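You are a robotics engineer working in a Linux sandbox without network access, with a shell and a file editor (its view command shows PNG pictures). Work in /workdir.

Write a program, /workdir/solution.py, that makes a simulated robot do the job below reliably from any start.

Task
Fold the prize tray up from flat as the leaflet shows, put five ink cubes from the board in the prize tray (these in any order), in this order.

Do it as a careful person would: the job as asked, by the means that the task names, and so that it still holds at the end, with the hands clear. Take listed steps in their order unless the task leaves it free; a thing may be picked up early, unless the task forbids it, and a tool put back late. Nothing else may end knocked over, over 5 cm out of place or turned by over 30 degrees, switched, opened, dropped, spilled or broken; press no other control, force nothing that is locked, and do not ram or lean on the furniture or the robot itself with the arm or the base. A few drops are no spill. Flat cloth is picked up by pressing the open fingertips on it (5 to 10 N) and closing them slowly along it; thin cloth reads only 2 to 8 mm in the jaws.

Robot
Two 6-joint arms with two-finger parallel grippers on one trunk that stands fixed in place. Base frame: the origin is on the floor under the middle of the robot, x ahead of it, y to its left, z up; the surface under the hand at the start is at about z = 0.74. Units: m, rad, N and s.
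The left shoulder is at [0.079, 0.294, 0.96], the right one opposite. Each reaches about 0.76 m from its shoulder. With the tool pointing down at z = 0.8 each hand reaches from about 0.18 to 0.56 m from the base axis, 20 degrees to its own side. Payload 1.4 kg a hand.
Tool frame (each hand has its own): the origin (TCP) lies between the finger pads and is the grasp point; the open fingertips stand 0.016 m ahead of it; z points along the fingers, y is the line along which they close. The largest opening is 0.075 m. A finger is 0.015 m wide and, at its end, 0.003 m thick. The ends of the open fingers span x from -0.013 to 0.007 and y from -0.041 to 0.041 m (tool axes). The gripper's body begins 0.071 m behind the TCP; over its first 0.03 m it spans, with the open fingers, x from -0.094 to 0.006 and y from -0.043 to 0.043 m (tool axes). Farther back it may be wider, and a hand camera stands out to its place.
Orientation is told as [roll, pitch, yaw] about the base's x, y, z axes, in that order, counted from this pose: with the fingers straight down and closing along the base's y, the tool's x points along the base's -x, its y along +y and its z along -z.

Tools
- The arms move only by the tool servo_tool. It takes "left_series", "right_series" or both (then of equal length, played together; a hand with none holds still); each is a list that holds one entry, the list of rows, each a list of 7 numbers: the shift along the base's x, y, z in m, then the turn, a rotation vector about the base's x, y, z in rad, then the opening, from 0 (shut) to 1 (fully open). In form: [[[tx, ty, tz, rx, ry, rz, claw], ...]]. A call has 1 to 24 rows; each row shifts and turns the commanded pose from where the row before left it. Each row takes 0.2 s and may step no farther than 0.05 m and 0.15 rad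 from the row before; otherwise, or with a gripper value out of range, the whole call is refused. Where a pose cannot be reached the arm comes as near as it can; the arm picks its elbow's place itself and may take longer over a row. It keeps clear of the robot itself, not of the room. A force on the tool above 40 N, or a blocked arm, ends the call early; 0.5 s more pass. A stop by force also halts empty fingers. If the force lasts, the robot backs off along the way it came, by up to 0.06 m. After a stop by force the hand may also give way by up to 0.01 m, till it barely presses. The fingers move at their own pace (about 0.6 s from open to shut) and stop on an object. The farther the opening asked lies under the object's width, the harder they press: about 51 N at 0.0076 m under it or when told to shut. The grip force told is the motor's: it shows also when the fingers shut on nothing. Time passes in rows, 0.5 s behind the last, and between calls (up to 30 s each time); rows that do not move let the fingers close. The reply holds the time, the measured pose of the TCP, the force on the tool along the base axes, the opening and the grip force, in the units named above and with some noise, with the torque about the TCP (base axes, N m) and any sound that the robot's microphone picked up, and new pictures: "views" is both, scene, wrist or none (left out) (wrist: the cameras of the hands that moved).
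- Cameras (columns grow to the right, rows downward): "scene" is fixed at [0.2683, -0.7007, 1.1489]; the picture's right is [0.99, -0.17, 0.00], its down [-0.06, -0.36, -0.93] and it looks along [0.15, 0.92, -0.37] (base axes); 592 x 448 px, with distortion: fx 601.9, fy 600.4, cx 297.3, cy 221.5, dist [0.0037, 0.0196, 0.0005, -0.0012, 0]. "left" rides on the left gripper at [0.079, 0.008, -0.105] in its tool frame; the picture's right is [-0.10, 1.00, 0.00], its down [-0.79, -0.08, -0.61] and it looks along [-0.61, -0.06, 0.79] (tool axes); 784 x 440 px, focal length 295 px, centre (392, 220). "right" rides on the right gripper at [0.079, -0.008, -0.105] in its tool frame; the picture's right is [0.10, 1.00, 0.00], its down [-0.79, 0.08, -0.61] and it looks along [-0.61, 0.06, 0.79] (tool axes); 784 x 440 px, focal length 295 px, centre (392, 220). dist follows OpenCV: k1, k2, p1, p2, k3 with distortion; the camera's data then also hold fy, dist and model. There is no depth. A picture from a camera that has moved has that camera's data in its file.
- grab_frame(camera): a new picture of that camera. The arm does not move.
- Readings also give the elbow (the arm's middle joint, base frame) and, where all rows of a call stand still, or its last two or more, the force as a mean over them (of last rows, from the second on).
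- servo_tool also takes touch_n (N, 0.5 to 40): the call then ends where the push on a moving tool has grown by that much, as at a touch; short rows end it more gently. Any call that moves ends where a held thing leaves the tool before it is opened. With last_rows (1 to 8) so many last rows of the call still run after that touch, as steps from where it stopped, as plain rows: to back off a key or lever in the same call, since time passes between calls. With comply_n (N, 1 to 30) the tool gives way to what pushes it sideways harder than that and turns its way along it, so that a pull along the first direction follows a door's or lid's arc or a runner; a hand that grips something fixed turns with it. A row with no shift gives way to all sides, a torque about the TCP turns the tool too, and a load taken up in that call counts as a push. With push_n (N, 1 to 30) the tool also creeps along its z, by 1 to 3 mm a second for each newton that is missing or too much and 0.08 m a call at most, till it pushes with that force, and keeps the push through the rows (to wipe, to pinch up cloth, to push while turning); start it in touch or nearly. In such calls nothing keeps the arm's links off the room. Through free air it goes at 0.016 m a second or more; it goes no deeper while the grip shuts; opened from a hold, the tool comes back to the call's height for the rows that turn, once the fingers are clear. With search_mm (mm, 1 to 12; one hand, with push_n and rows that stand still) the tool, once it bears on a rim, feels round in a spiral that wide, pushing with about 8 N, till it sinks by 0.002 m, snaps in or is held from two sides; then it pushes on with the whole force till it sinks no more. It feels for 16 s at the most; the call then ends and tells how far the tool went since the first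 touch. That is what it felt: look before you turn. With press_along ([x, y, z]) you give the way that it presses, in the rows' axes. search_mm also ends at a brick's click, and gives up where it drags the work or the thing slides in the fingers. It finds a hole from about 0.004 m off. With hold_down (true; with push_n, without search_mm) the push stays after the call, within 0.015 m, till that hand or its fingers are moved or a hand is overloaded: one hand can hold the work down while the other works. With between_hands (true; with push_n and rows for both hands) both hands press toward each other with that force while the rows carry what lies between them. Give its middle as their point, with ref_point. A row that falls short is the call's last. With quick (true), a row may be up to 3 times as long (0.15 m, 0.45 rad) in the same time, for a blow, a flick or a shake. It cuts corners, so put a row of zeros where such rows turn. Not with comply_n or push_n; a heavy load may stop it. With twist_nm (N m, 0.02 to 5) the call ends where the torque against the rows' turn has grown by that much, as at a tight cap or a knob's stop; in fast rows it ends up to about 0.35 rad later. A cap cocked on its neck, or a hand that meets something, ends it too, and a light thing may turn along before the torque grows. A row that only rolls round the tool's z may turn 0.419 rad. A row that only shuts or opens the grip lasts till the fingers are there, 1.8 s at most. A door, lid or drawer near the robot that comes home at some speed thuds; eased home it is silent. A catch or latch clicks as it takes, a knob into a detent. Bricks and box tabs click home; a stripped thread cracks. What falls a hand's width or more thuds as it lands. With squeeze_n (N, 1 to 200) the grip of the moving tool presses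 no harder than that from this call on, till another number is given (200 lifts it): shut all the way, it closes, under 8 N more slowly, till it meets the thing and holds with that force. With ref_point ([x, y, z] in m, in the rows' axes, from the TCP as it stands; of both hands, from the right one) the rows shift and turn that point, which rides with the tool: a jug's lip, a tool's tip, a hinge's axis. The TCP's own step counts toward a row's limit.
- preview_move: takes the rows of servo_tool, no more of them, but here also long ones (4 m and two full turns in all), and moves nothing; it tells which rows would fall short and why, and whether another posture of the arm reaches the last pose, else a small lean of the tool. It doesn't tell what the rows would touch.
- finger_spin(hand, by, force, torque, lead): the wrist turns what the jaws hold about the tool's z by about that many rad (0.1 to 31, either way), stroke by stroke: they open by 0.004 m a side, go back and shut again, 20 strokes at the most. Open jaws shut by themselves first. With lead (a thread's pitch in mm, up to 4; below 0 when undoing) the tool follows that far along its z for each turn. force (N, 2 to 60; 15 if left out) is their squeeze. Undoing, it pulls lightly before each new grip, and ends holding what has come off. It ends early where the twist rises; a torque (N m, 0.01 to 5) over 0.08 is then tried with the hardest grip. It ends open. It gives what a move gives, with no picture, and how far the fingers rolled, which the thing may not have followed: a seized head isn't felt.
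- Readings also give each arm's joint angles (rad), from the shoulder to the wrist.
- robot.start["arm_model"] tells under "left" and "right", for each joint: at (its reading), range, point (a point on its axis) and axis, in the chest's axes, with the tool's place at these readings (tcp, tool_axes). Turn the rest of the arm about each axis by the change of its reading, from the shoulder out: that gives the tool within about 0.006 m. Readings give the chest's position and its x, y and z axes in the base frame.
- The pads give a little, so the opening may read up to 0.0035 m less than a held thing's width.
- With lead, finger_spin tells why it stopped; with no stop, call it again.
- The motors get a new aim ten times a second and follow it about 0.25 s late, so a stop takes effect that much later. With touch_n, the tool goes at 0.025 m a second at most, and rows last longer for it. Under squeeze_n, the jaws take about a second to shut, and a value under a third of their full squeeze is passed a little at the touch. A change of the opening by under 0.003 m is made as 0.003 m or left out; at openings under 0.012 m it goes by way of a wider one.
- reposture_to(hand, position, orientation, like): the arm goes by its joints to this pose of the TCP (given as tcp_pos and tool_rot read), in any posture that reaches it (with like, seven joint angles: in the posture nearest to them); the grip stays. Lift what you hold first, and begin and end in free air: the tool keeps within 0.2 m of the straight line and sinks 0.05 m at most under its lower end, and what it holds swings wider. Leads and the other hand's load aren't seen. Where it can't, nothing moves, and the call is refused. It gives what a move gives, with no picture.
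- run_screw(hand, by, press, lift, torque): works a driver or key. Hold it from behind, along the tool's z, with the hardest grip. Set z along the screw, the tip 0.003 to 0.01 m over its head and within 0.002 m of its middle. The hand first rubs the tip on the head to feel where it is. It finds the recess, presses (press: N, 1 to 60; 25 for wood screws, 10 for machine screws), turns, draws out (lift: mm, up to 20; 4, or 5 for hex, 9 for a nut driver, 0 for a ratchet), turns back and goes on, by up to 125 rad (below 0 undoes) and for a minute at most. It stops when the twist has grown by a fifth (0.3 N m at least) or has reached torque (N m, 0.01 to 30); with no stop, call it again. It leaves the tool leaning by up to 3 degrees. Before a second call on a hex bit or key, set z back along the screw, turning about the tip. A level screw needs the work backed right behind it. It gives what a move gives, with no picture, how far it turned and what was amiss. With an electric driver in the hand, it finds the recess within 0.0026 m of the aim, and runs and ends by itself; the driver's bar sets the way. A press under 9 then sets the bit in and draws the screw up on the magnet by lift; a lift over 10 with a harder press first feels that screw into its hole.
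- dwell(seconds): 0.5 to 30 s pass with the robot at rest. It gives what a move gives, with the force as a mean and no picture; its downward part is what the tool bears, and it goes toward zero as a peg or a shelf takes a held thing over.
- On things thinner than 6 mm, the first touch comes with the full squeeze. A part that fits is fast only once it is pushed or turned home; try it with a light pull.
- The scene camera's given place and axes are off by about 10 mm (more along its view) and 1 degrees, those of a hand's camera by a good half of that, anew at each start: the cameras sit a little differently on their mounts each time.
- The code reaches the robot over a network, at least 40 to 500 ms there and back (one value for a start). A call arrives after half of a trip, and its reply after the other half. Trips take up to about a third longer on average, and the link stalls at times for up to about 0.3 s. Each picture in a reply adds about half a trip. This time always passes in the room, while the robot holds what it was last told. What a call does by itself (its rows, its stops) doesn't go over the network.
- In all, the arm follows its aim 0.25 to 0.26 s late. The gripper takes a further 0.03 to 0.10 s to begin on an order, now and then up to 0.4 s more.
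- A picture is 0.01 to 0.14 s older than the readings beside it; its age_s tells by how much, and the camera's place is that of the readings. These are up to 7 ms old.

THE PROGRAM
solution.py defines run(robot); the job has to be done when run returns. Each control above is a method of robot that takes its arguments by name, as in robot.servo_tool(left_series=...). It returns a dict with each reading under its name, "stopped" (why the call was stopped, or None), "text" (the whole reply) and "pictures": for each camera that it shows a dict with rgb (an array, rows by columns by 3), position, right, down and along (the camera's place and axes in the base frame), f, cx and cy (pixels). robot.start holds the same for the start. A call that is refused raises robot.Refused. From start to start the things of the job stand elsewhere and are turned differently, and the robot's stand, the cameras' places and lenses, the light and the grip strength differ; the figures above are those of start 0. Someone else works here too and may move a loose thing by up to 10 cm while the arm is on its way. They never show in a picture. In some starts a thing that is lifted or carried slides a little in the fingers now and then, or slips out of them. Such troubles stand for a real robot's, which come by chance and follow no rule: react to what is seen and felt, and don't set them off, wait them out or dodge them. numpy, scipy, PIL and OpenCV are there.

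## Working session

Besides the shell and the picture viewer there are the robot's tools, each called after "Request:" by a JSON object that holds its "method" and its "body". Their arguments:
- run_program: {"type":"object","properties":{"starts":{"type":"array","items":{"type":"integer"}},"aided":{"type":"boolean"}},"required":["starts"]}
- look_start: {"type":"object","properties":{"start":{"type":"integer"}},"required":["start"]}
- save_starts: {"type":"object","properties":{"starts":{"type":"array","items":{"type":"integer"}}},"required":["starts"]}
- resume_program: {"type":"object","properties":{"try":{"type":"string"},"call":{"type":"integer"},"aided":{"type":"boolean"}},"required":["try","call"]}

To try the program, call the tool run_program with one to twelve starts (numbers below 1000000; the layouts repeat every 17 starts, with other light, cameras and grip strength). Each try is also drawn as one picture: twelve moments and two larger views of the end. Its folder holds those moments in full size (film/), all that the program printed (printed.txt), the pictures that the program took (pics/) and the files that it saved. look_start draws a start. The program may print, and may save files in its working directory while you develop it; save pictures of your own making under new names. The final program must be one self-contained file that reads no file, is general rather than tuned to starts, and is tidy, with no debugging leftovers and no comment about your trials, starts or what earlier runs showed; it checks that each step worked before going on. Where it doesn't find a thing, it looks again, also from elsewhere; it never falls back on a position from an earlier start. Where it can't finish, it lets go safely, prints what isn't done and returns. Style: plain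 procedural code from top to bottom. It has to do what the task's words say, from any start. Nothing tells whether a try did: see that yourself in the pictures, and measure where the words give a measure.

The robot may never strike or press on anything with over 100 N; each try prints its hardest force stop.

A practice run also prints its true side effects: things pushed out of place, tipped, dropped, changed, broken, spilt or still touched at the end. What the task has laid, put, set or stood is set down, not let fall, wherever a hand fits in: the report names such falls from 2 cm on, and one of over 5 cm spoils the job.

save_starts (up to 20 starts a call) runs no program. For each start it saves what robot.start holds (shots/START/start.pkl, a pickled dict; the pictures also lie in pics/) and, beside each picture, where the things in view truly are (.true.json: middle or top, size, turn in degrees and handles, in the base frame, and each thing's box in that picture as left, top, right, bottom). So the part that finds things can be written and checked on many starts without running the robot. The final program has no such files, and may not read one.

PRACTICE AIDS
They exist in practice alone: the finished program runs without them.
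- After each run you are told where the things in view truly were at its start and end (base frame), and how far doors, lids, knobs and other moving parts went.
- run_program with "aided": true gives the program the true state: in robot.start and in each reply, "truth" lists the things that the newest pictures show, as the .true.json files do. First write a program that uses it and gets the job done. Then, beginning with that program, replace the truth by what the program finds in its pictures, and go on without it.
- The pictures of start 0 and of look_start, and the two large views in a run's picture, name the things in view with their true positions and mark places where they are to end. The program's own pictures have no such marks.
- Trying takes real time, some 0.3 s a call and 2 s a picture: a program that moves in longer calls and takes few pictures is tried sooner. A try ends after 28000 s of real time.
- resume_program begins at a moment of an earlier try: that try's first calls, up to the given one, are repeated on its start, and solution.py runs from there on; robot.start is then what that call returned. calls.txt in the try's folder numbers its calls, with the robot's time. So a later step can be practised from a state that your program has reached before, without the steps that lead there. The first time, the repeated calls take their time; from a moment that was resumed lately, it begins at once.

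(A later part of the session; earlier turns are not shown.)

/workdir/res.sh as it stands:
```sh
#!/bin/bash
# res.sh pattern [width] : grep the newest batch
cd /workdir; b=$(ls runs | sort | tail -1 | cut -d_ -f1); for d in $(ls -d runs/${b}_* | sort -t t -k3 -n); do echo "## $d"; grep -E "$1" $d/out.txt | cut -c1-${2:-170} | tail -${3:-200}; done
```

Request:
{"method": "run_program", "body": {"starts": [0,7,11,14,16], "aided": true}}

```text
start 0: the program ran to its end; ended at 818 s after 407 calls; force stops 9, the hardest at 42 N; side effects: none; picture: runs/048_start0/film.png
truly, at the start (base frame, m): prize tray middle [0.366, 0.193, 0.741], turned -110.0 degrees; ink cube middle [0.405, -0.149, 0.76], turned -88.0 degrees; prize tray inside top [0.369, 0.191, 0.742], turned -110.0 degrees; ink cube middle [0.405, -0.071, 0.76], turned -94.0 degrees; ink cube middle [0.325, -0.071, 0.76], turned -87.0 degrees; ink cube middle [0.325, -0.149, 0.76], turned -95.0 degrees; ink cube middle [0.485, -0.11, 0.76], turned -86.0 degrees; prize tray front wall middle [0.285, 0.222, 0.741], turned to 0.0 degrees (shut 90.0, open 0.0); board middle [0.405, -0.11, 0.745], turned -90.0 degrees; prize tray back wall middle [0.446, 0.164, 0.741], turned to 0.0 degrees (shut 90.0, open 0.0); prize tray right outer wall middle [0.326, 0.082, 0.741], turned to 0.0 degrees (shut 90.0, open 0.0); prize tray right front ear middle [0.246, 0.107, 0.741], turned to 0.0 degrees (shut 90.0, open 0.0); prize tray right wall top middle [0.318, 0.059, 0.741], turned to 0.0 degrees (shut 90.0, open 0.0); prize tray left outer wall middle [0.405, 0.304, 0.741], turned to 0.0 degrees (shut 90.0, open 0.0); prize tray right back ear middle [0.404, 0.05, 0.741], turned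 to 0.0 degrees (shut 90.0, open 0.0); prize tray left front ear middle [0.327, 0.335, 0.741], turned to 0.0 degrees (shut 90.0, open 0.0)
truly, at the end (base frame, m): prize tray middle [0.379, 0.158, 0.741], turned -85.0 degrees; ink cube middle [0.405, -0.149, 0.76], turned -88.0 degrees; prize tray inside top [0.383, 0.158, 0.742], turned -85.0 degrees; ink cube middle [0.405, -0.071, 0.76], turned -94.0 degrees; ink cube middle [0.325, -0.071, 0.76], turned -87.0 degrees; ink cube middle [0.325, -0.149, 0.76], turned -95.0 degrees; ink cube middle [0.485, -0.11, 0.76], turned -86.0 degrees; prize tray left front ear middle [0.32, 0.267, 0.765], turned to 42.0 degrees (shut 90.0, open 0.0); prize tray left inner wall middle [0.364, 0.323, 0.743], turned to 0.8 degrees (shut 90.0, open 0.0); prize tray left wall top middle [0.366, 0.3, 0.742], turned to 1.1 degrees (shut 90.0, open 0.0); prize tray left outer wall middle [0.368, 0.275, 0.741], turned to 0.8 degrees (shut 90.0, open 0.0); prize tray left back ear middle [0.416, 0.272, 0.766], turned to 53.5 degrees (shut 90.0, open 0.0); prize tray front wall middle [0.312, 0.152, 0.763], turned to 79.3 degrees (shut 90.0, open 0.0); prize tray back wall middle [0.448, 0.164, 0.762], turned to 76.2 degrees (shut 90.0, open 0.0); leaf-stamped t-shirt middle [0.448, -0.356, 0.77], its own corners (two of the hem, then the upper outer ends) [[0.467, -0.308, 0.742], [0.462, -0.373, 0.741], [0.465, -0.44, 0.741], [0.409, -0.294, 0.741]], the middle of its top edge [0.437, -0.409, 0.767], 21% lying open; prize tray right front ear middle [0.323, 0.031, 0.761], turned to -0.3 degrees (shut 90.0, open 0.0)
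truly, parts that move: prize tray front wall turns from 90 (shut) to 0 (open) degrees: 0 at the start, 0 to 140.9 on the way, 79.3 at the end; prize tray back wall turns from 90 (shut) to 0 (open) degrees: 0 at the start, 0 to 145 on the way, 76.2 at the end; prize tray right outer wall turns from 90 (shut) to 0 (open) degrees: 0 at the start, -0.4 to 0.9 on the way, 0.3 at the end; prize tray right front ear turns from 90 (shut) to 0 (open) degrees: 0 at the start, -6.4 to 0.3 on the way, -0.3 at the end; prize tray right wall top turns from 90 (shut) to 0 (open) degrees: 0 at the start, -0.1 to 0.3 on the way, 0.1 at the end; prize tray left outer wall turns from 90 (shut) to 0 (open) degrees: 0 at the start, -0.4 to 2.1 on the way, 0.8 at the end; prize tray right back ear turns from 90 (shut) to 0 (open) degrees: 0 at the start, -13.9 to 0.2 on the way, -1.3 at the end; prize tray left front ear turns from 90 (shut) to 0 (open) degrees: 0 at the start, -6.4 to 88.5 on the way, 42 at the end

start 7: the program ran to its end; ended at 32 s after 11 calls; force stops 0; side effects: none; picture: runs/048_start7/film.png
truly, at the start (base frame, m): prize tray middle [0.531, 0.178, 0.741], turned -90.0 degrees; ink cube middle [0.51, -0.1, 0.76], turned -91.0 degrees; prize tray inside top [0.535, 0.178, 0.742], turned -90.0 degrees; ink cube middle [0.514, -0.023, 0.76], turned -97.0 degrees; ink cube middle [0.43, -0.097, 0.76], turned -98.0 degrees; ink cube middle [0.434, -0.019, 0.76], turned -90.0 degrees; ink cube middle [0.592, -0.065, 0.76], turned -89.0 degrees; board middle [0.512, -0.061, 0.745], turned -93.0 degrees; prize tray right front ear middle [0.447, 0.057, 0.741], turned to 0.0 degrees (shut 90.0, open 0.0); prize tray front wall middle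 [0.445, 0.178, 0.741], turned to 0.0 degrees (shut 90.0, open 0.0); prize tray right inner wall middle [0.531, 0.012, 0.741], turned to -0.0 degrees (shut 90.0, open 0.0); prize tray right wall top middle [0.531, 0.036, 0.741], turned to -0.0 degrees (shut 90.0, open 0.0); prize tray right outer wall middle [0.531, 0.06, 0.741], turned to -0.0 degrees (shut 90.0, open 0.0); prize tray left front ear middle [0.447, 0.299, 0.741], turned to 0.0 degrees (shut 90.0, open 0.0); leaf-stamped t-shirt middle [0.548, -0.306, 0.77], its own corners (two of the hem, then the upper outer ends) [[0.567, -0.257, 0.742], [0.562, -0.323, 0.741], [0.565, -0.39, 0.741], [0.509, -0.243, 0.741]], the middle of its top edge [0.537, -0.359, 0.767], 21% lying open; prize tray left outer wall middle [0.531, 0.296, 0.741], turned to 0.0 degrees (shut 90.0, open 0.0)
truly, at the end (base frame, m): prize tray middle [0.531, 0.178, 0.741], turned -90.0 degrees; ink cube middle [0.51, -0.1, 0.76], turned -91.0 degrees; prize tray inside top [0.535, 0.178, 0.742], turned -90.0 degrees; ink cube middle [0.514, -0.023, 0.76], turned -97.0 degrees; ink cube middle [0.43, -0.097, 0.76], turned -98.0 degrees; ink cube middle [0.434, -0.019, 0.76], turned -90.0 degrees; ink cube middle [0.592, -0.065, 0.76], turned -89.0 degrees; prize tray left front ear middle [0.447, 0.299, 0.741], turned to 0.0 degrees (shut 90.0, open 0.0); prize tray left inner wall middle [0.531, 0.344, 0.741], turned to 0.0 degrees (shut 90.0, open 0.0); prize tray left wall top middle [0.531, 0.32, 0.741], turned to 0.0 degrees (shut 90.0, open 0.0); prize tray left outer wall middle [0.531, 0.296, 0.741], turned to 0.0 degrees (shut 90.0, open 0.0); leaf-stamped t-shirt middle [0.548, -0.306, 0.77], its own corners (two of the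 hem, then the upper outer ends) [[0.567, -0.257, 0.742], [0.562, -0.323, 0.741], [0.565, -0.39, 0.741], [0.509, -0.243, 0.741]], the middle of its top edge [0.537, -0.359, 0.767], 21% lying open; prize tray front wall middle [0.445, 0.178, 0.741], turned to 0.0 degrees (shut 90.0, open 0.0); folded yellow t-shirt middle [0.5, -0.614, 0.771], turned -89.0 degrees; folded yellow t-shirt middle [0.51, -0.61, 0.75], turned -91.0 degrees; prize tray left back ear middle [0.615, 0.299, 0.741], turned to 0.0 degrees (shut 90.0, open 0.0)
truly, parts that move: prize tray right front ear turns from 90 (shut) to 0 (open) degrees: 0 at the start, 0 to 0 on the way, 0 at the end; prize tray front wall turns from 90 (shut) to 0 (open) degrees: 0 at the start, 0 to 0 on the way, 0 at the end; prize tray right inner wall turns from 90 (shut) to 0 (open) degrees: -0 at the start, -0 to -0 on the way, -0 at the end; prize tray right wall top turns from 90 (shut) to 0 (open) degrees: -0 at the start, -0 to -0 on the way, -0 at the end; prize tray right outer wall turns from 90 (shut) to 0 (open) degrees: -0 at the start, -0 to -0 on the way, -0 at the end; prize tray left front ear turns from 90 (shut) to 0 (open) degrees: 0 at the start, 0 to 0 on the way, 0 at the end; prize tray left outer wall turns from 90 (shut) to 0 (open) degrees: 0 at the start, 0 to 0 on the way, 0 at the end; prize tray left wall top turns from 90 (shut) to 0 (open) degrees: 0 at the start, 0 to 0 on the way, 0 at the end

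start 11: the program ran to its end; ended at 843 s after 413 calls; force stops 5, the hardest at 40 N; side effects: none; picture: runs/048_start11/film.png
truly, at the start (base frame, m): prize tray middle [0.392, 0.31, 0.741], turned 60.0 degrees; ink cube middle [0.38, 0.046, 0.76], turned -103.0 degrees; prize tray inside top [0.389, 0.312, 0.742], turned 60.0 degrees; ink cube middle [0.368, -0.031, 0.76], turned -97.0 degrees; ink cube middle [0.289, -0.018, 0.76], turned -104.0 degrees; ink cube middle [0.453, -0.005, 0.76], turned -95.0 degrees; ink cube middle [0.301, 0.059, 0.76], turned -96.0 degrees; prize tray left outer wall middle [0.333, 0.208, 0.741], turned to 0.0 degrees (shut 90.0, open 0.0); prize tray left back ear middle [0.259, 0.248, 0.741], turned to 0.0 degrees (shut 90.0, open 0.0); prize tray back wall middle [0.319, 0.353, 0.741], turned to 0.0 degrees (shut 90.0, open 0.0); prize tray left wall top middle [0.32, 0.187, 0.741], turned to 0.0 degrees (shut 90.0, open 0.0); prize tray left inner wall middle [0.308, 0.166, 0.741], turned to 0.0 degrees (shut 90.0, open 0.0); prize tray left front ear middle [0.404, 0.163, 0.741], turned to 0.0 degrees (shut 90.0, open 0.0); prize tray front wall middle [0.466, 0.266, 0.741], turned to 0.0 degrees (shut 90.0, open 0.0); folded yellow t-shirt middle [0.4, -0.565, 0.771], turned -89.0 degrees; leaf-stamped t-shirt middle [0.448, -0.256, 0.77], its own corners (two of the hem, then the upper outer ends) [[0.467, -0.208, 0.742], [0.462, -0.273, 0.741], [0.465, -0.34, 0.741], [0.409, -0.194, 0.741]], the middle of its top edge [0.437, -0.309, 0.767], 21% lying open
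truly, at the end (base frame, m): prize tray middle [0.382, 0.299, 0.741], turned 90.0 degrees; ink cube middle [0.378, 0.042, 0.76], turned -101.0 degrees; prize tray inside top [0.378, 0.299, 0.742], turned 90.0 degrees; ink cube middle [0.368, -0.035, 0.76], turned -95.0 degrees; ink cube middle [0.289, -0.024, 0.76], turned -103.0 degrees; ink cube middle [0.452, -0.006, 0.76], turned -93.0 degrees; ink cube middle [0.299, 0.053, 0.76], turned -95.0 degrees; prize tray right front ear middle [0.428, 0.412, 0.765], turned to 47.6 degrees (shut 90.0, open 0.0); prize tray right back ear middle [0.336, 0.403, 0.768], turned to 66.9 degrees (shut 90.0, open 0.0); prize tray right outer wall middle [0.381, 0.417, 0.741], turned to 0.4 degrees (shut 90.0, open 0.0); prize tray right wall top middle [0.381, 0.442, 0.741], turned to -0.2 degrees (shut 90.0, open 0.0); prize tray right inner wall middle [0.381, 0.466, 0.741], turned to 0.2 degrees (shut 90.0, open 0.0); prize tray front wall middle [0.449, 0.3, 0.763], turned to 80.2 degrees (shut 90.0, open 0.0); prize tray back wall middle [0.312, 0.299, 0.762], turned to 73.0 degrees (shut 90.0, open 0.0); prize tray left outer wall middle [0.383, 0.182, 0.741], turned to 0.3 degrees (shut 90.0, open 0.0); prize tray left front ear middle [0.45, 0.179, 0.761], turned to 0.6 degrees (shut 90.0, open 0.0)
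truly, parts that move: prize tray left outer wall turns from 90 (shut) to 0 (open) degrees: 0 at the start, -1 to 0.8 on the way, 0.3 at the end; prize tray left back ear turns from 90 (shut) to 0 (open) degrees: 0 at the start, -5.1 to 0.5 on the way, -0.6 at the end; prize tray back wall turns from 90 (shut) to 0 (open) degrees: 0 at the start, 0 to 140.6 on the way, 73 at the end; prize tray left wall top turns from 90 (shut) to 0 (open) degrees: 0 at the start, -0.3 to 0 on the way, -0 at the end; prize tray left inner wall turns from 90 (shut) to 0 (open) degrees: 0 at the start, -0.1 to 0 on the way, 0 at the end; prize tray left front ear turns from 90 (shut) to 0 (open) degrees: 0 at the start, -9.5 to 0.7 on the way, 0.6 at the end; prize tray front wall turns from 90 (shut) to 0 (open) degrees: 0 at the start, 0 to 142.8 on the way, 80.2 at the end; prize tray right outer wall turns from 90 (shut) to 0 (open) degrees: 0 at the start, -0.1 to 1.8 on the way, 0.4 at the end

start 14: the program ran to its end; ended at 93 s after 34 calls; force stops 0; side effects: none; picture: runs/048_start14/film.png
truly, at the start (base frame, m): prize tray middle [0.51, 0.075, 0.741], turned -82.0 degrees; ink cube middle [0.506, -0.315, 0.76], turned 86.0 degrees; prize tray inside top [0.513, 0.075, 0.742], turned -82.0 degrees; ink cube middle [0.586, -0.315, 0.76], turned 93.0 degrees; ink cube middle [0.506, -0.237, 0.76], turned 92.0 degrees; ink cube middle [0.586, -0.237, 0.76], turned 85.0 degrees; ink cube middle [0.426, -0.276, 0.76], turned 94.0 degrees; prize tray front wall middle [0.425, 0.063, 0.741], turned to 0.0 degrees (shut 90.0, open 0.0); prize tray right front ear middle [0.443, -0.057, 0.741], turned to 0.0 degrees (shut 90.0, open 0.0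); prize tray left front ear middle [0.409, 0.183, 0.741], turned to 0.0 degrees (shut 90.0, open 0.0); prize tray right outer wall middle [0.526, -0.042, 0.741], turned to 0.0 degrees (shut 90.0, open 0.0); prize tray right wall top middle [0.529, -0.066, 0.741], turned to 0.0 degrees (shut 90.0, open 0.0); folded yellow t-shirt middle [0.5, -0.765, 0.771], turned -89.0 degrees; prize tray right inner wall middle [0.533, -0.09, 0.741], turned to 0.0 degrees (shut 90.0, open 0.0); prize tray left outer wall middle [0.493, 0.192, 0.741], turned to 0.0 degrees (shut 90.0, open 0.0); folded yellow t-shirt middle [0.51, -0.761, 0.75], turned -91.0 degrees
truly, at the end (base frame, m): prize tray middle [0.447, 0.087, 0.741], turned -81.0 degrees; ink cube middle [0.506, -0.315, 0.76], turned 86.0 degrees; prize tray inside top [0.451, 0.087, 0.742], turned -81.0 degrees; ink cube middle [0.586, -0.315, 0.76], turned 93.0 degrees; ink cube middle [0.506, -0.237, 0.76], turned 92.0 degrees; ink cube middle [0.586, -0.237, 0.76], turned 85.0 degrees; ink cube middle [0.426, -0.276, 0.76], turned 94.0 degrees; prize tray back wall middle [0.531, 0.101, 0.741], turned to 0.0 degrees (shut 90.0, open 0.0); prize tray front wall middle [0.362, 0.073, 0.741], turned to 0.2 degrees (shut 90.0, open 0.0); prize tray right outer wall middle [0.466, -0.03, 0.741], turned to 0.0 degrees (shut 90.0, open 0.0); prize tray left outer wall middle [0.427, 0.203, 0.741], turned to 0.0 degrees (shut 90.0, open 0.0); prize tray right wall top middle [0.47, -0.054, 0.741], turned to 0.0 degrees (shut 90.0, open 0.0); prize tray right back ear middle [0.549, -0.019, 0.741], turned to 0.0 degrees (shut 90.0, open 0.0); prize tray right front ear middle [0.384, -0.046, 0.741], turned to 0.2 degrees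 (shut 90.0, open 0.0); prize tray left wall top middle [0.423, 0.227, 0.741], turned to -0.0 degrees (shut 90.0, open 0.0); prize tray left back ear middle [0.51, 0.22, 0.741], turned to 0.0 degrees (shut 90.0, open 0.0)
truly, parts that move: prize tray front wall turns from 90 (shut) to 0 (open) degrees: 0 at the start, 0 to 0.2 on the way, 0.2 at the end; prize tray right front ear turns from 90 (shut) to 0 (open) degrees: 0 at the start, 0 to 0.2 on the way, 0.2 at the end; prize tray left front ear turns from 90 (shut) to 0 (open) degrees: 0 at the start, 0 to 0 on the way, 0 at the end; prize tray right outer wall turns from 90 (shut) to 0 (open) degrees: 0 at the start, 0 to 0 on the way, 0 at the end; prize tray right wall top turns from 90 (shut) to 0 (open) degrees: 0 at the start, 0 to 0 on the way, 0 at the end; prize tray right inner wall turns from 90 (shut) to 0 (open) degrees: 0 at the start, 0 to 0 on the way, 0 at the end; prize tray left outer wall turns from 90 (shut) to 0 (open) degrees: 0 at the start, 0 to 0.1 on the way, 0 at the end; prize tray left wall top turns from 90 (shut) to 0 (open) degrees: 0 at the start, 0 to 0 on the way, -0 at the end

start 16: the program ran to its end; ended at 703 s after 341 calls; force stops 8, the hardest at 41 N; side effects: none; picture: runs/048_start16/film.png
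truly, at the start (base frame, m): prize tray middle [0.427, 0.168, 0.741], turned -28.0 degrees; ink cube middle [0.418, -0.197, 0.76], turned -97.0 degrees; prize tray inside top [0.428, 0.171, 0.742], turned -28.0 degrees; ink cube middle [0.43, -0.12, 0.76], turned -103.0 degrees; ink cube middle [0.503, -0.171, 0.76], turned -95.0 degrees; ink cube middle [0.339, -0.185, 0.76], turned -104.0 degrees; ink cube middle [0.351, -0.108, 0.76], turned -96.0 degrees; prize tray left front ear middle [0.28, 0.151, 0.741], turned to 0.0 degrees (shut 90.0, open 0.0); prize tray front wall middle [0.386, 0.092, 0.741], turned to 0.0 degrees (shut 90.0, open 0.0); prize tray left outer wall middle [0.322, 0.223, 0.741], turned to 0.0 degrees (shut 90.0, open 0.0); prize tray left wall top middle [0.301, 0.235, 0.741], turned to 0.0 degrees (shut 90.0, open 0.0); prize tray left inner wall middle [0.28, 0.246, 0.741], turned to 0.0 degrees (shut 90.0, open 0.0); board middle [0.424, -0.159, 0.745], turned -99.0 degrees; prize tray left back ear middle [0.359, 0.299, 0.741], turned to 0.0 degrees (shut 90.0, open 0.0); prize tray back wall middle [0.467, 0.243, 0.741], turned to -0.0 degrees (shut 90.0, open 0.0); prize tray right front ear middle [0.494, 0.037, 0.741], turned to 0.0 degrees (shut 90.0, open 0.0)
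truly, at the end (base frame, m): prize tray middle [0.43, 0.143, 0.741], turned -90.0 degrees; ink cube middle [0.418, -0.198, 0.76], turned -96.0 degrees; prize tray inside top [0.434, 0.143, 0.742], turned -90.0 degrees; ink cube middle [0.43, -0.121, 0.76], turned -102.0 degrees; ink cube middle [0.503, -0.171, 0.76], turned -94.0 degrees; ink cube middle [0.339, -0.186, 0.76], turned -103.0 degrees; ink cube middle [0.35, -0.109, 0.76], turned -95.0 degrees; prize tray front wall middle [0.362, 0.143, 0.763], turned to 77.8 degrees (shut 90.0, open 0.0); prize tray right front ear middle [0.36, 0.022, 0.761], turned to -2.3 degrees (shut 90.0, open 0.0); prize tray left front ear middle [0.363, 0.264, 0.761], turned to -0.9 degrees (shut 90.0, open 0.0); prize tray right outer wall middle [0.429, 0.025, 0.741], turned to 0.5 degrees (shut 90.0, open 0.0); prize tray back wall middle [0.503, 0.142, 0.761], turned to 65.2 degrees (shut 90.0, open 0.0); prize tray left outer wall middle [0.431, 0.261, 0.742], turned to 1.8 degrees (shut 90.0, open 0.0); prize tray right wall top middle [0.429, 0.001, 0.741], turned to 0.6 degrees (shut 90.0, open 0.0); prize tray left back ear middle [0.484, 0.254, 0.769], turned to 49.4 degrees (shut 90.0, open 0.0); prize tray right inner wall middle [0.429, -0.023, 0.742], turned to 0.4 degrees (shut 90.0, open 0.0)
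truly, parts that move: prize tray left front ear turns from 90 (shut) to 0 (open) degrees: 0 at the start, -12.4 to 89.9 on the way, -0.9 at the end; prize tray front wall turns from 90 (shut) to 0 (open) degrees: 0 at the start, 0 to 144.8 on the way, 77.8 at the end; prize tray left outer wall turns from 90 (shut) to 0 (open) degrees: 0 at the start, -0.5 to 90.3 on the way, 1.8 at the end; prize tray left wall top turns from 90 (shut) to 0 (open) degrees: 0 at the start, -1.1 to 9.3 on the way, -0.5 at the end; prize tray left inner wall turns from 90 (shut) to 0 (open) degrees: 0 at the start, -0.2 to 6.4 on the way, -0.2 at the end; prize tray left back ear turns from 90 (shut) to 0 (open) degrees: 0 at the start, -10.5 to 89.8 on the way, 49.4 at the end; prize tray back wall turns from 90 (shut) to 0 (open) degrees: -0 at the start, -0 to 142.5 on the way, 65.2 at the end; prize tray right front ear turns from 90 (shut) to 0 (open) degrees: 0 at the start, -12.4 to 0.1 on the way, -2.3 at the end
```

```bash
cd /workdir; ./res.sh 'STATE|Error|^-- ' 150
```

```text
## runs/048_start0
STATE cal call 18 real 39 cpu 3
-- settle [0.385 0.17  0.74 ] 0.007 19.882
-- settle [0.385 0.17  0.74 ] 0.052 0.448
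STATE walls call 279 real 510 cpu 17
-- settle [0.385 0.17  0.74 ] 0.014 -0.36
-- settle [0.385 0.17  0.74 ] 0.105 -1.814
-- settle [0.385 0.17  0.74 ] 0.236 69.768
-- settle [0.385 0.17  0.74 ] 0.303 73.769
-- settle [0.385 0.17  0.74 ] 0.156 27.746
-- settle [0.385 0.17  0.74 ] 0.016 0.272
    raise ValueError('the ears do not stay in')
ValueError: the ears do not stay in
## runs/048_start7
KeyError: 'left_tool_rot'
## runs/048_start11
STATE cal call 18 real 39 cpu 3
-- settle [0.385 0.295 0.74 ] 0.008 27.116
-- settle [0.385 0.295 0.74 ] 0.015 0.36
STATE walls call 287 real 542 cpu 18
-- settle [0.385 0.295 0.74 ] 0.243 71.05
-- settle [0.385 0.295 0.74 ] 0.22 71.63
-- settle [0.385 0.295 0.74 ] 0.016 -2.414
-- settle [0.385 0.295 0.74 ] 0.186 -3.571
-- settle [0.385 0.295 0.74 ] 0.113 5.909
    raise ValueError('the ears do not stay in')
ValueError: the ears do not stay in
## runs/048_start14
STATE cal call 18 real 38 cpu 3
-- drag {-1: np.float64(8.1), 1: -1.1} (array([0.435, 0.09 , 0.74 ]), np.float64(0.012516258639274185))
-- drag {-1: np.float64(20.1), 1: -1.1} (array([0.435, 0.09 , 0.74 ]), np.float64(0.005147253504901566))
    raise ValueError('the %s hand cannot reach a place that it needs' % hand['name'])
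ValueError: the left hand cannot reach a place that it needs
## runs/048_start16
STATE cal call 18 real 41 cpu 3
-- settle [0.385 0.14  0.74 ] 0.006 -59.992
STATE walls call 223 real 421 cpu 14
-- settle [0.385 0.14  0.74 ] 0.027 0.682
-- settle [0.385 0.14  0.74 ] 0.051 -5.616
-- settle [0.385 0.14  0.74 ] 0.128 10.706
-- settle [0.385 0.14  0.74 ] 0.134 -0.656
    raise ValueError('the ears do not stay in')
ValueError: the ears do not stay in
```

```bash
cd /workdir; ls; wc -l *.py
```

```text
__pycache__
a_base.py
aid.py
b_arm.py
c_see.py
cal.pkl
ctl.py
d_fold.py
dev.py
kin.py
last.sh
mk.sh
mont.py
old
pics
res.sh
runs
shots
show.py
solution.py
stage0.py
start0
steps.py
t_c.py
t_lib.py
t_map.py
t_old.py
t_w.py
v
vis1.py
x1.py
x2.py
    98 a_base.py
    13 aid.py
   200 b_arm.py
   387 c_see.py
   182 ctl.py
   401 d_fold.py
    53 dev.py
    36 kin.py
    12 mont.py
    16 show.py
  1148 solution.py
    49 stage0.py
   217 steps.py
    21 t_c.py
    15 t_lib.py
    16 t_map.py
    29 t_old.py
    16 t_w.py
    93 vis1.py
     7 x1.py
     9 x2.py
  3018 total
```

```bash
cd /workdir; cat a_base.py b_arm.py
```

```text
"""Fold the prize tray up from its flat blank, then put the five ink cubes from the board into it.

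Lengths are in metres and angles in degrees, joint angles and rotation vectors in radians. Each hand is
commanded in a frame that lies on the table (origin 'c', axes 'T'). The tray is such a frame: x runs
across it, y along it; 'side' (-1, 1) picks a long wall and 'end' (-1, 1) an end wall.
"""
import cv2
import numpy as np
from scipy.spatial.transform import Rotation

X, Y, UP = np.eye(3)
TABLE = dict(c=np.array([0.0, 0.0, 0.74]), T=np.eye(3))

# The blank.
CARD = 0.0018
WALL_HINGE, WALL = 0.0633, 0.044
EAR_HINGE = 0.0934
END_HINGE, OUTER, TOP, INNER = 0.0958, 0.0441, 0.0048, 0.0428
QUARTER = np.array([[58, 187.5], [61, 140], [64.5, 140], [65.3, 149], [69, 153.3], [90, 153.3], [103.3, 128],
                    [105.7, 94.5], [107.2, 94.5]]) / 1000
OUTLINE = np.vstack([QUARTER, QUARTER[::-1] * [1, -1], QUARTER * [-1, -1], QUARTER[::-1] * [-1, 1]])

# The hands, in their tool frames.
TCP, TIP = np.zeros(3), np.array([0.0, 0.0, 0.016])
OPEN = 0.074
DOWN = np.diag([-1.0, 1.0, -1.0])
FINGER = np.array([[-45, 0, -39.5], [-7.35, 0, 16], [6, 0, 16], [6, 2.5, 16], [6, 7.07, -10.6], [8.7, 18.3, -45]]) / 1000


# ---------------------------------------------------------------- geometry

def sin(angle):
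    return np.sin(np.radians(angle))


def cos(angle):
    return np.cos(np.radians(angle))


def rotation(vector):
    return Rotation.from_rotvec(vector).as_matrix()


def rotation_vector(R):
    return Rotation.from_matrix(R).as_rotvec()


def about(axis, radians):
    K = np.array([[0, -axis[2], axis[1]], [axis[2], 0, -axis[0]], [-axis[1], axis[0], 0]])
    return np.eye(3) + np.sin(radians) * K + (1 - np.cos(radians)) * K @ K


def yawed(angle):
    return about(UP, np.radians(angle))


def heading(direction):
    return np.degrees(np.arctan2(direction[1], direction[0]))


def leaning(direction, angle):
    """The turn that swings an upright tool's fingertips toward a level direction."""
    return about(np.cross(direction, UP), np.radians(angle))


def facing(direction):
    """Axes of an upright tool whose camera looks toward a level direction."""
    return yawed(heading(direction)) @ DOWN


def nearest_rotation(M):
    U, _, V = np.linalg.svd(M)
    return U @ V


def points_along(corners, step, trim=0.0):
    """Evenly spread points on a chain of lines, and the direction of the line at each."""
    points, directions = [], []
    for a, b in zip(corners[:-1], corners[1:]):
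        length = np.linalg.norm(b - a)
        n = max(1, int((length - 2 * trim) / step))
        for i in range(n):
            points.append(a + (b - a) / length * (trim + (i + 0.5) / n * (length - 2 * trim)))
            directions.append((b - a) / length)
    return np.array(points), np.array(directions)


def solve(misfit, x, mean, spread, scale):
    """Robust least squares with a Gaussian prior. Gives the fit, its misfits and its covariance."""
    for _ in range(3):
        r = misfit(x)
        J = np.stack([(misfit(x + step) - r) / 1e-3 for step in np.diag(spread) * 1e-3], 1)
        w = 1 / (1 + (r / scale) ** 2)
        H = J.T @ (J * w[:, None]) + np.eye(len(x))
        x = x - spread * np.linalg.solve(H, J.T @ (w * r) + (x - mean) / spread)
    return x, misfit(x), np.linalg.inv(H) * np.outer(spread, spread)


# ---------------------------------------------------------------- the arms

JOINTS = [0, 1, 3, 4, 5, 6]
STIFFNESS = np.array([80.0, 80.0, 80.0, 25.0, 10.0, 10.0])
STICTION = np.radians([0.25, 0.65, 0.45, 0.28, 0.42, 0.38])
# What the readings miss: joint offsets, shift and tilt of the arm's foot, shift of the tool, sag under gravity.
ERROR_MEAN = np.radians(np.r_[np.zeros(10), -1.2, np.zeros(3), 0.05, 0.12, 0.6, 0.8])
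ERROR_SPREAD = np.r_[np.radians([3, 1.5, 1.5, 4, 3, 5]), 0.01, 0.01, 0.02, np.radians([0.7, 0.7]), [0.001] * 3,
                     np.radians([0.05, 0.08, 0.2, 0.3])]


def make_hand(robot, name):
    model = robot.start['arm_model'][name]
    axes = np.array(model['axis'])[JOINTS]
    chest = np.array(robot.start['chest position'])
    hand = dict(robot=robot, name=name, sign=1 if name == 'left' else -1, frame=TABLE,
                q0=np.array(model['at'])[JOINTS], limits=np.array(model['range'])[JOINTS],
                points=np.array(model['point'])[JOINTS] + chest, axes=axes / np.linalg.norm(axes, axis=1)[:, None],
                tcp=np.array(model['tcp']) + chest, tool=nearest_rotation(np.array(model['tool_axes']).T),
                errors=ERROR_MEAN.copy(), clicks=0)
    hand['limits'][2, 0] = 0.3  # keep the elbow a little bent
    take_readings(hand, robot.start)
    forget_command(hand)
    hand['mount'] = find_mount(hand, robot.start['pictures'][name])
    return hand


def chain(hand, q):
    """Place and axes of the tool as the robot reads them, with a point on each joint's axis and that axis."""
    R, shift = np.eye(3), np.zeros(3)
    points, axes = np.zeros((6, 3)), np.zeros((6, 3))
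    for i in range(6):
        points[i], axes[i] = R @ hand['points'][i] + shift, R @ hand['axes'][i]
        R = R @ about(hand['axes'][i], q[i] - hand['q0'][i])
        shift = points[i] - R @ hand['points'][i]
    return R @ hand['tcp'] + shift, R @ hand['tool'], points, axes


def gravity_torques(hand, q):
    p, _, points, axes = chain(hand, q)
    centres = np.array([(points[1] + points[2]) / 2, (points[2] + points[3]) / 2, points[4], (points[5] + p) / 2])
    weights = 9.8 * np.array([1.4, 1.0, 0.7, 0.7])
    levers = [weights[k:] @ (centres[k:] - points[k + 1]) for k in range(4)]
    return np.array([lever[0] * axis[1] - lever[1] * axis[0] for lever, axis in zip(levers, axes[1:])])


def true_chain(hand, q, errors=None, frame=None):
    """The same as chain, with the arm's errors made up for, in the hand's frame."""
    errors = hand['errors'] if errors is None else errors
    frame = frame or hand['frame']
    p, R, points, axes = chain(hand, q + errors[:6] + np.r_[0, errors[14:] * gravity_torques(hand, q), 0])
    turn = frame['T'].T @ about(X, errors[9]) @ about(Y, errors[10])
    foot = hand['points'][0]
    origin = (foot + errors[6:9] - frame['c']) @ frame['T']
    return origin + turn @ (p + R @ errors[11:14] - foot), turn @ R, origin + (points - foot) @ turn.T, axes @ turn.T


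def inverse(hand, forward, p, R, q):
    """Joint angles near q that bring the tool to a pose, and by how much they miss it."""
    for _ in range(30):
        p1, R1, points, axes = forward(hand, q)
        miss = np.r_[p - p1, 0.3 * rotation_vector(R @ R1.T)]
        if np.linalg.norm(miss) < 5e-5:
            break
        J = np.vstack([np.cross(axes, p1 - points).T, 0.3 * axes.T])
        step = np.linalg.solve(J.T @ J + 5e-5 * np.eye(6), J.T @ miss)
        q = q + step * min(1, 0.4 / np.abs(step).max())
    return q, np.linalg.norm(miss)


def margin(hand, p, R, at=TIP):
    """How far the joints stay from their limits when the tool's point 'at' is at p; below zero if out of reach."""
    q, miss = inverse(hand, true_chain, p - R @ at, R, hand['q0'])
    return -1.0 if miss > 1e-3 else min((q - hand['limits'][:, 0]).min(), (hand['limits'][:, 1] - q).min())


def take_readings(hand, reply):
    name = hand['name']
    R = Rotation.from_euler('xyz', reply[name + '_tool_rot']).as_matrix() @ DOWN
    q = np.array(reply[name + '_joint angles'])[JOINTS]
    hand['q'] = inverse(hand, chain, np.array(reply[name + '_tcp_pos']), R, q)[0]
    hand['width'] = reply[name + '_width']
    hand['reply'] = reply
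    hand['clicks'] += sum(line.count('click') for line in reply.get('text', '').split('\n') if line.startswith('heard'))


def forget_command(hand):
    hand.update(aim=hand['q'].copy(), slack=np.zeros(6), load=np.zeros(6), push=np.zeros(3), opening=hand['width'])


def pose(hand, at=TIP):
    p, R = true_chain(hand, hand['q'])[:2]
    return p + R @ at, R


def plan_rows(hand, way, at, step, turn, mode):
    """Rows that lead the tool's point 'at' along a way, leading the soft joints by their friction and the wanted force.

    A stage of the way is (place, axes, opening, force); what is None or left out stays as it was.
    Mode 'free' starts from where the arm is; 'follow' does too, but keeps up the load that it bears there.
    """
    q, slack, opening, push = hand['aim'], hand['slack'], hand['opening'], hand['push']
    before, bias = q + slack + hand['load'], np.zeros(6)
    if mode == 'free':
        q, push, before = hand['q'], np.zeros(3), hand['q'] + slack
    if mode == 'follow':
        q, push, bias = hand['q'], np.zeros(3), np.clip(before - hand['q'] - slack, -0.12, 0.12)
    low, high = hand['limits'].T
    p, R = true_chain(hand, q)[:2]
    p, last = p + R @ at, chain(hand, before)
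    rows, states = [], []
    for stage in way:
        p1, R1, opening1, push1 = [old if new is None else new for old, new in zip((p, R, opening, push), (*stage, *[None] * 4))]
        spin = rotation_vector(R1 @ R.T)
        n = int(max(1, np.ceil(max(np.linalg.norm(p1 - p) / step, np.linalg.norm(spin) / turn, np.linalg.norm(push1 - push) / 3))))
        for k in np.arange(1, n + 1) / n:
            point, axes = p + k * (p1 - p), rotation(k * spin) @ R
            goal, miss = inverse(hand, true_chain, point - axes @ at, axes, q)
            if miss > 0.01 or np.abs(goal - q).max() > 0.8 or (goal < low - 0.1).any() or (goal > high + 0.1).any():
                raise ValueError('the %s hand cannot reach a place that it needs' % hand['name'])
            goal = np.clip(goal, low + 0.012, high - 0.012)
            q, slack = goal, np.clip(slack + 8 * (goal - q), -STICTION, STICTION)
            width, force = opening + k * (opening1 - opening), push + k * (push1 - push)
            points, axes = true_chain(hand, q)[2:]
            load = np.cross(axes, point - points) @ force / STIFFNESS + bias
            now = chain(hand, np.clip(q + slack + load, low + 0.005, high - 0.005))
            shift, twist = now[0] - last[0], rotation_vector(now[1] @ last[1].T)
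            parts = int(max(1, np.ceil(max(np.linalg.norm(shift) / 0.048, np.linalg.norm(twist) / 0.145))))
            rows += [[float(v) for v in (*shift / parts, *twist / parts, np.clip(width / 0.075, 0, 1))]] * parts
            states += [dict(aim=q, slack=slack, load=load, opening=width, push=force)] * parts
            last = now
        p, R, opening, push = p1, R1, opening1, push1
    return rows, states


def glide(hand, way, at=TIP, step=0.03, turn=0.1, mode=None, views=None, tag='', **options):
    """Move along a way (see plan_rows). False if the robot stopped short."""
    rows, states = plan_rows(hand, way, at, step, turn, mode)
    for first in range(0, len(rows), 24):
        last = min(first + 24, len(rows))
        if views and last == len(rows):
            options['views'] = views
        reply = hand['robot'].servo_tool(**{hand['name'] + '_series': [rows[first:last]]}, **options)
        take_readings(hand, reply)
        hand.update(states[last - 1])
        log(hand, reply, tag, at, states[-1]['aim'])  # DEV
        if reply['stopped'] or 'out of reach' in reply['text']:
            forget_command(hand)
            hand['opening'] = states[last - 1]['opening']
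            return False
    return True


def place(hand, p, R, opening=None, at=TIP, tries=2, **options):
    """A short move in free air, corrected until the tool is there."""
    for _ in range(tries):
        if not glide(hand, [(p, R, opening)], at, mode='free', **options):
            return False
        p1, R1 = pose(hand, at)
        if np.linalg.norm(p1 - p) < 0.0015 and np.linalg.norm(rotation_vector(R1 @ R.T)) < 0.009:
            break
    return True


def travel(hand, p, R, opening=None, at=TIP, height=0.09, **options):
    """Rise clear of the things, cross over by the joints and come down to a pose."""
    here, axes = pose(hand, at)
    low, high = hand['limits'].T
    ends = [np.clip(inverse(hand, true_chain, np.r_[point[:2], max(point[2], height)] - S @ at, S, seed)[0], low + 0.03, high - 0.03)
            for point, S, seed in ((here, axes, hand['q']), (p, R, hand['q0']))]
    n = int(np.abs(ends[1] - ends[0]).max() / 0.4) + 1
    poses = [true_chain(hand, q)[:2] for q in np.linspace(*ends, n + 1)]
    way = [(point + S @ at, S, opening if i else None) for i, (point, S) in enumerate(poses)]
    return glide(hand, way[int(here[2] > height):] + [(p, R), ()], at, step=0.04, turn=0.14, mode='free', **options)


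def within_reach(hand, p, R):
    """The place nearest to p, on the way to the middle of the hand's range, that the fingertips reach."""
    frame = hand['frame']
    middle = frame['T'].T @ (np.array([0.36, 0.2 * hand['sign'], TABLE['c'][2] + p[2]]) - frame['c'])
    for point in np.linspace(p, middle, 11):
        if (frame['c'] + frame['T'] @ point)[0] > 0.27 and margin(hand, point, R) > 0.08:
            return point
    return None


def upright_for(hand, p, direction):
    """Of the two upright postures whose jaws close along a direction, the easier one to take."""
    now = pose(hand)[1]
    return max((facing(s * np.cross(UP, direction)) for s in (1, -1)),
               key=lambda R: min(0.6, margin(hand, p, R)) - 0.03 * np.linalg.norm(rotation_vector(R @ now.T)))


def park(hand):
    frame, hand['frame'] = hand['frame'], TABLE
    done = travel(hand, np.array([0.3, 0.4 * hand['sign'], 0.18]), DOWN, OPEN, height=0.14, squeeze_n=200)
    hand['frame'] = frame
    return done
```

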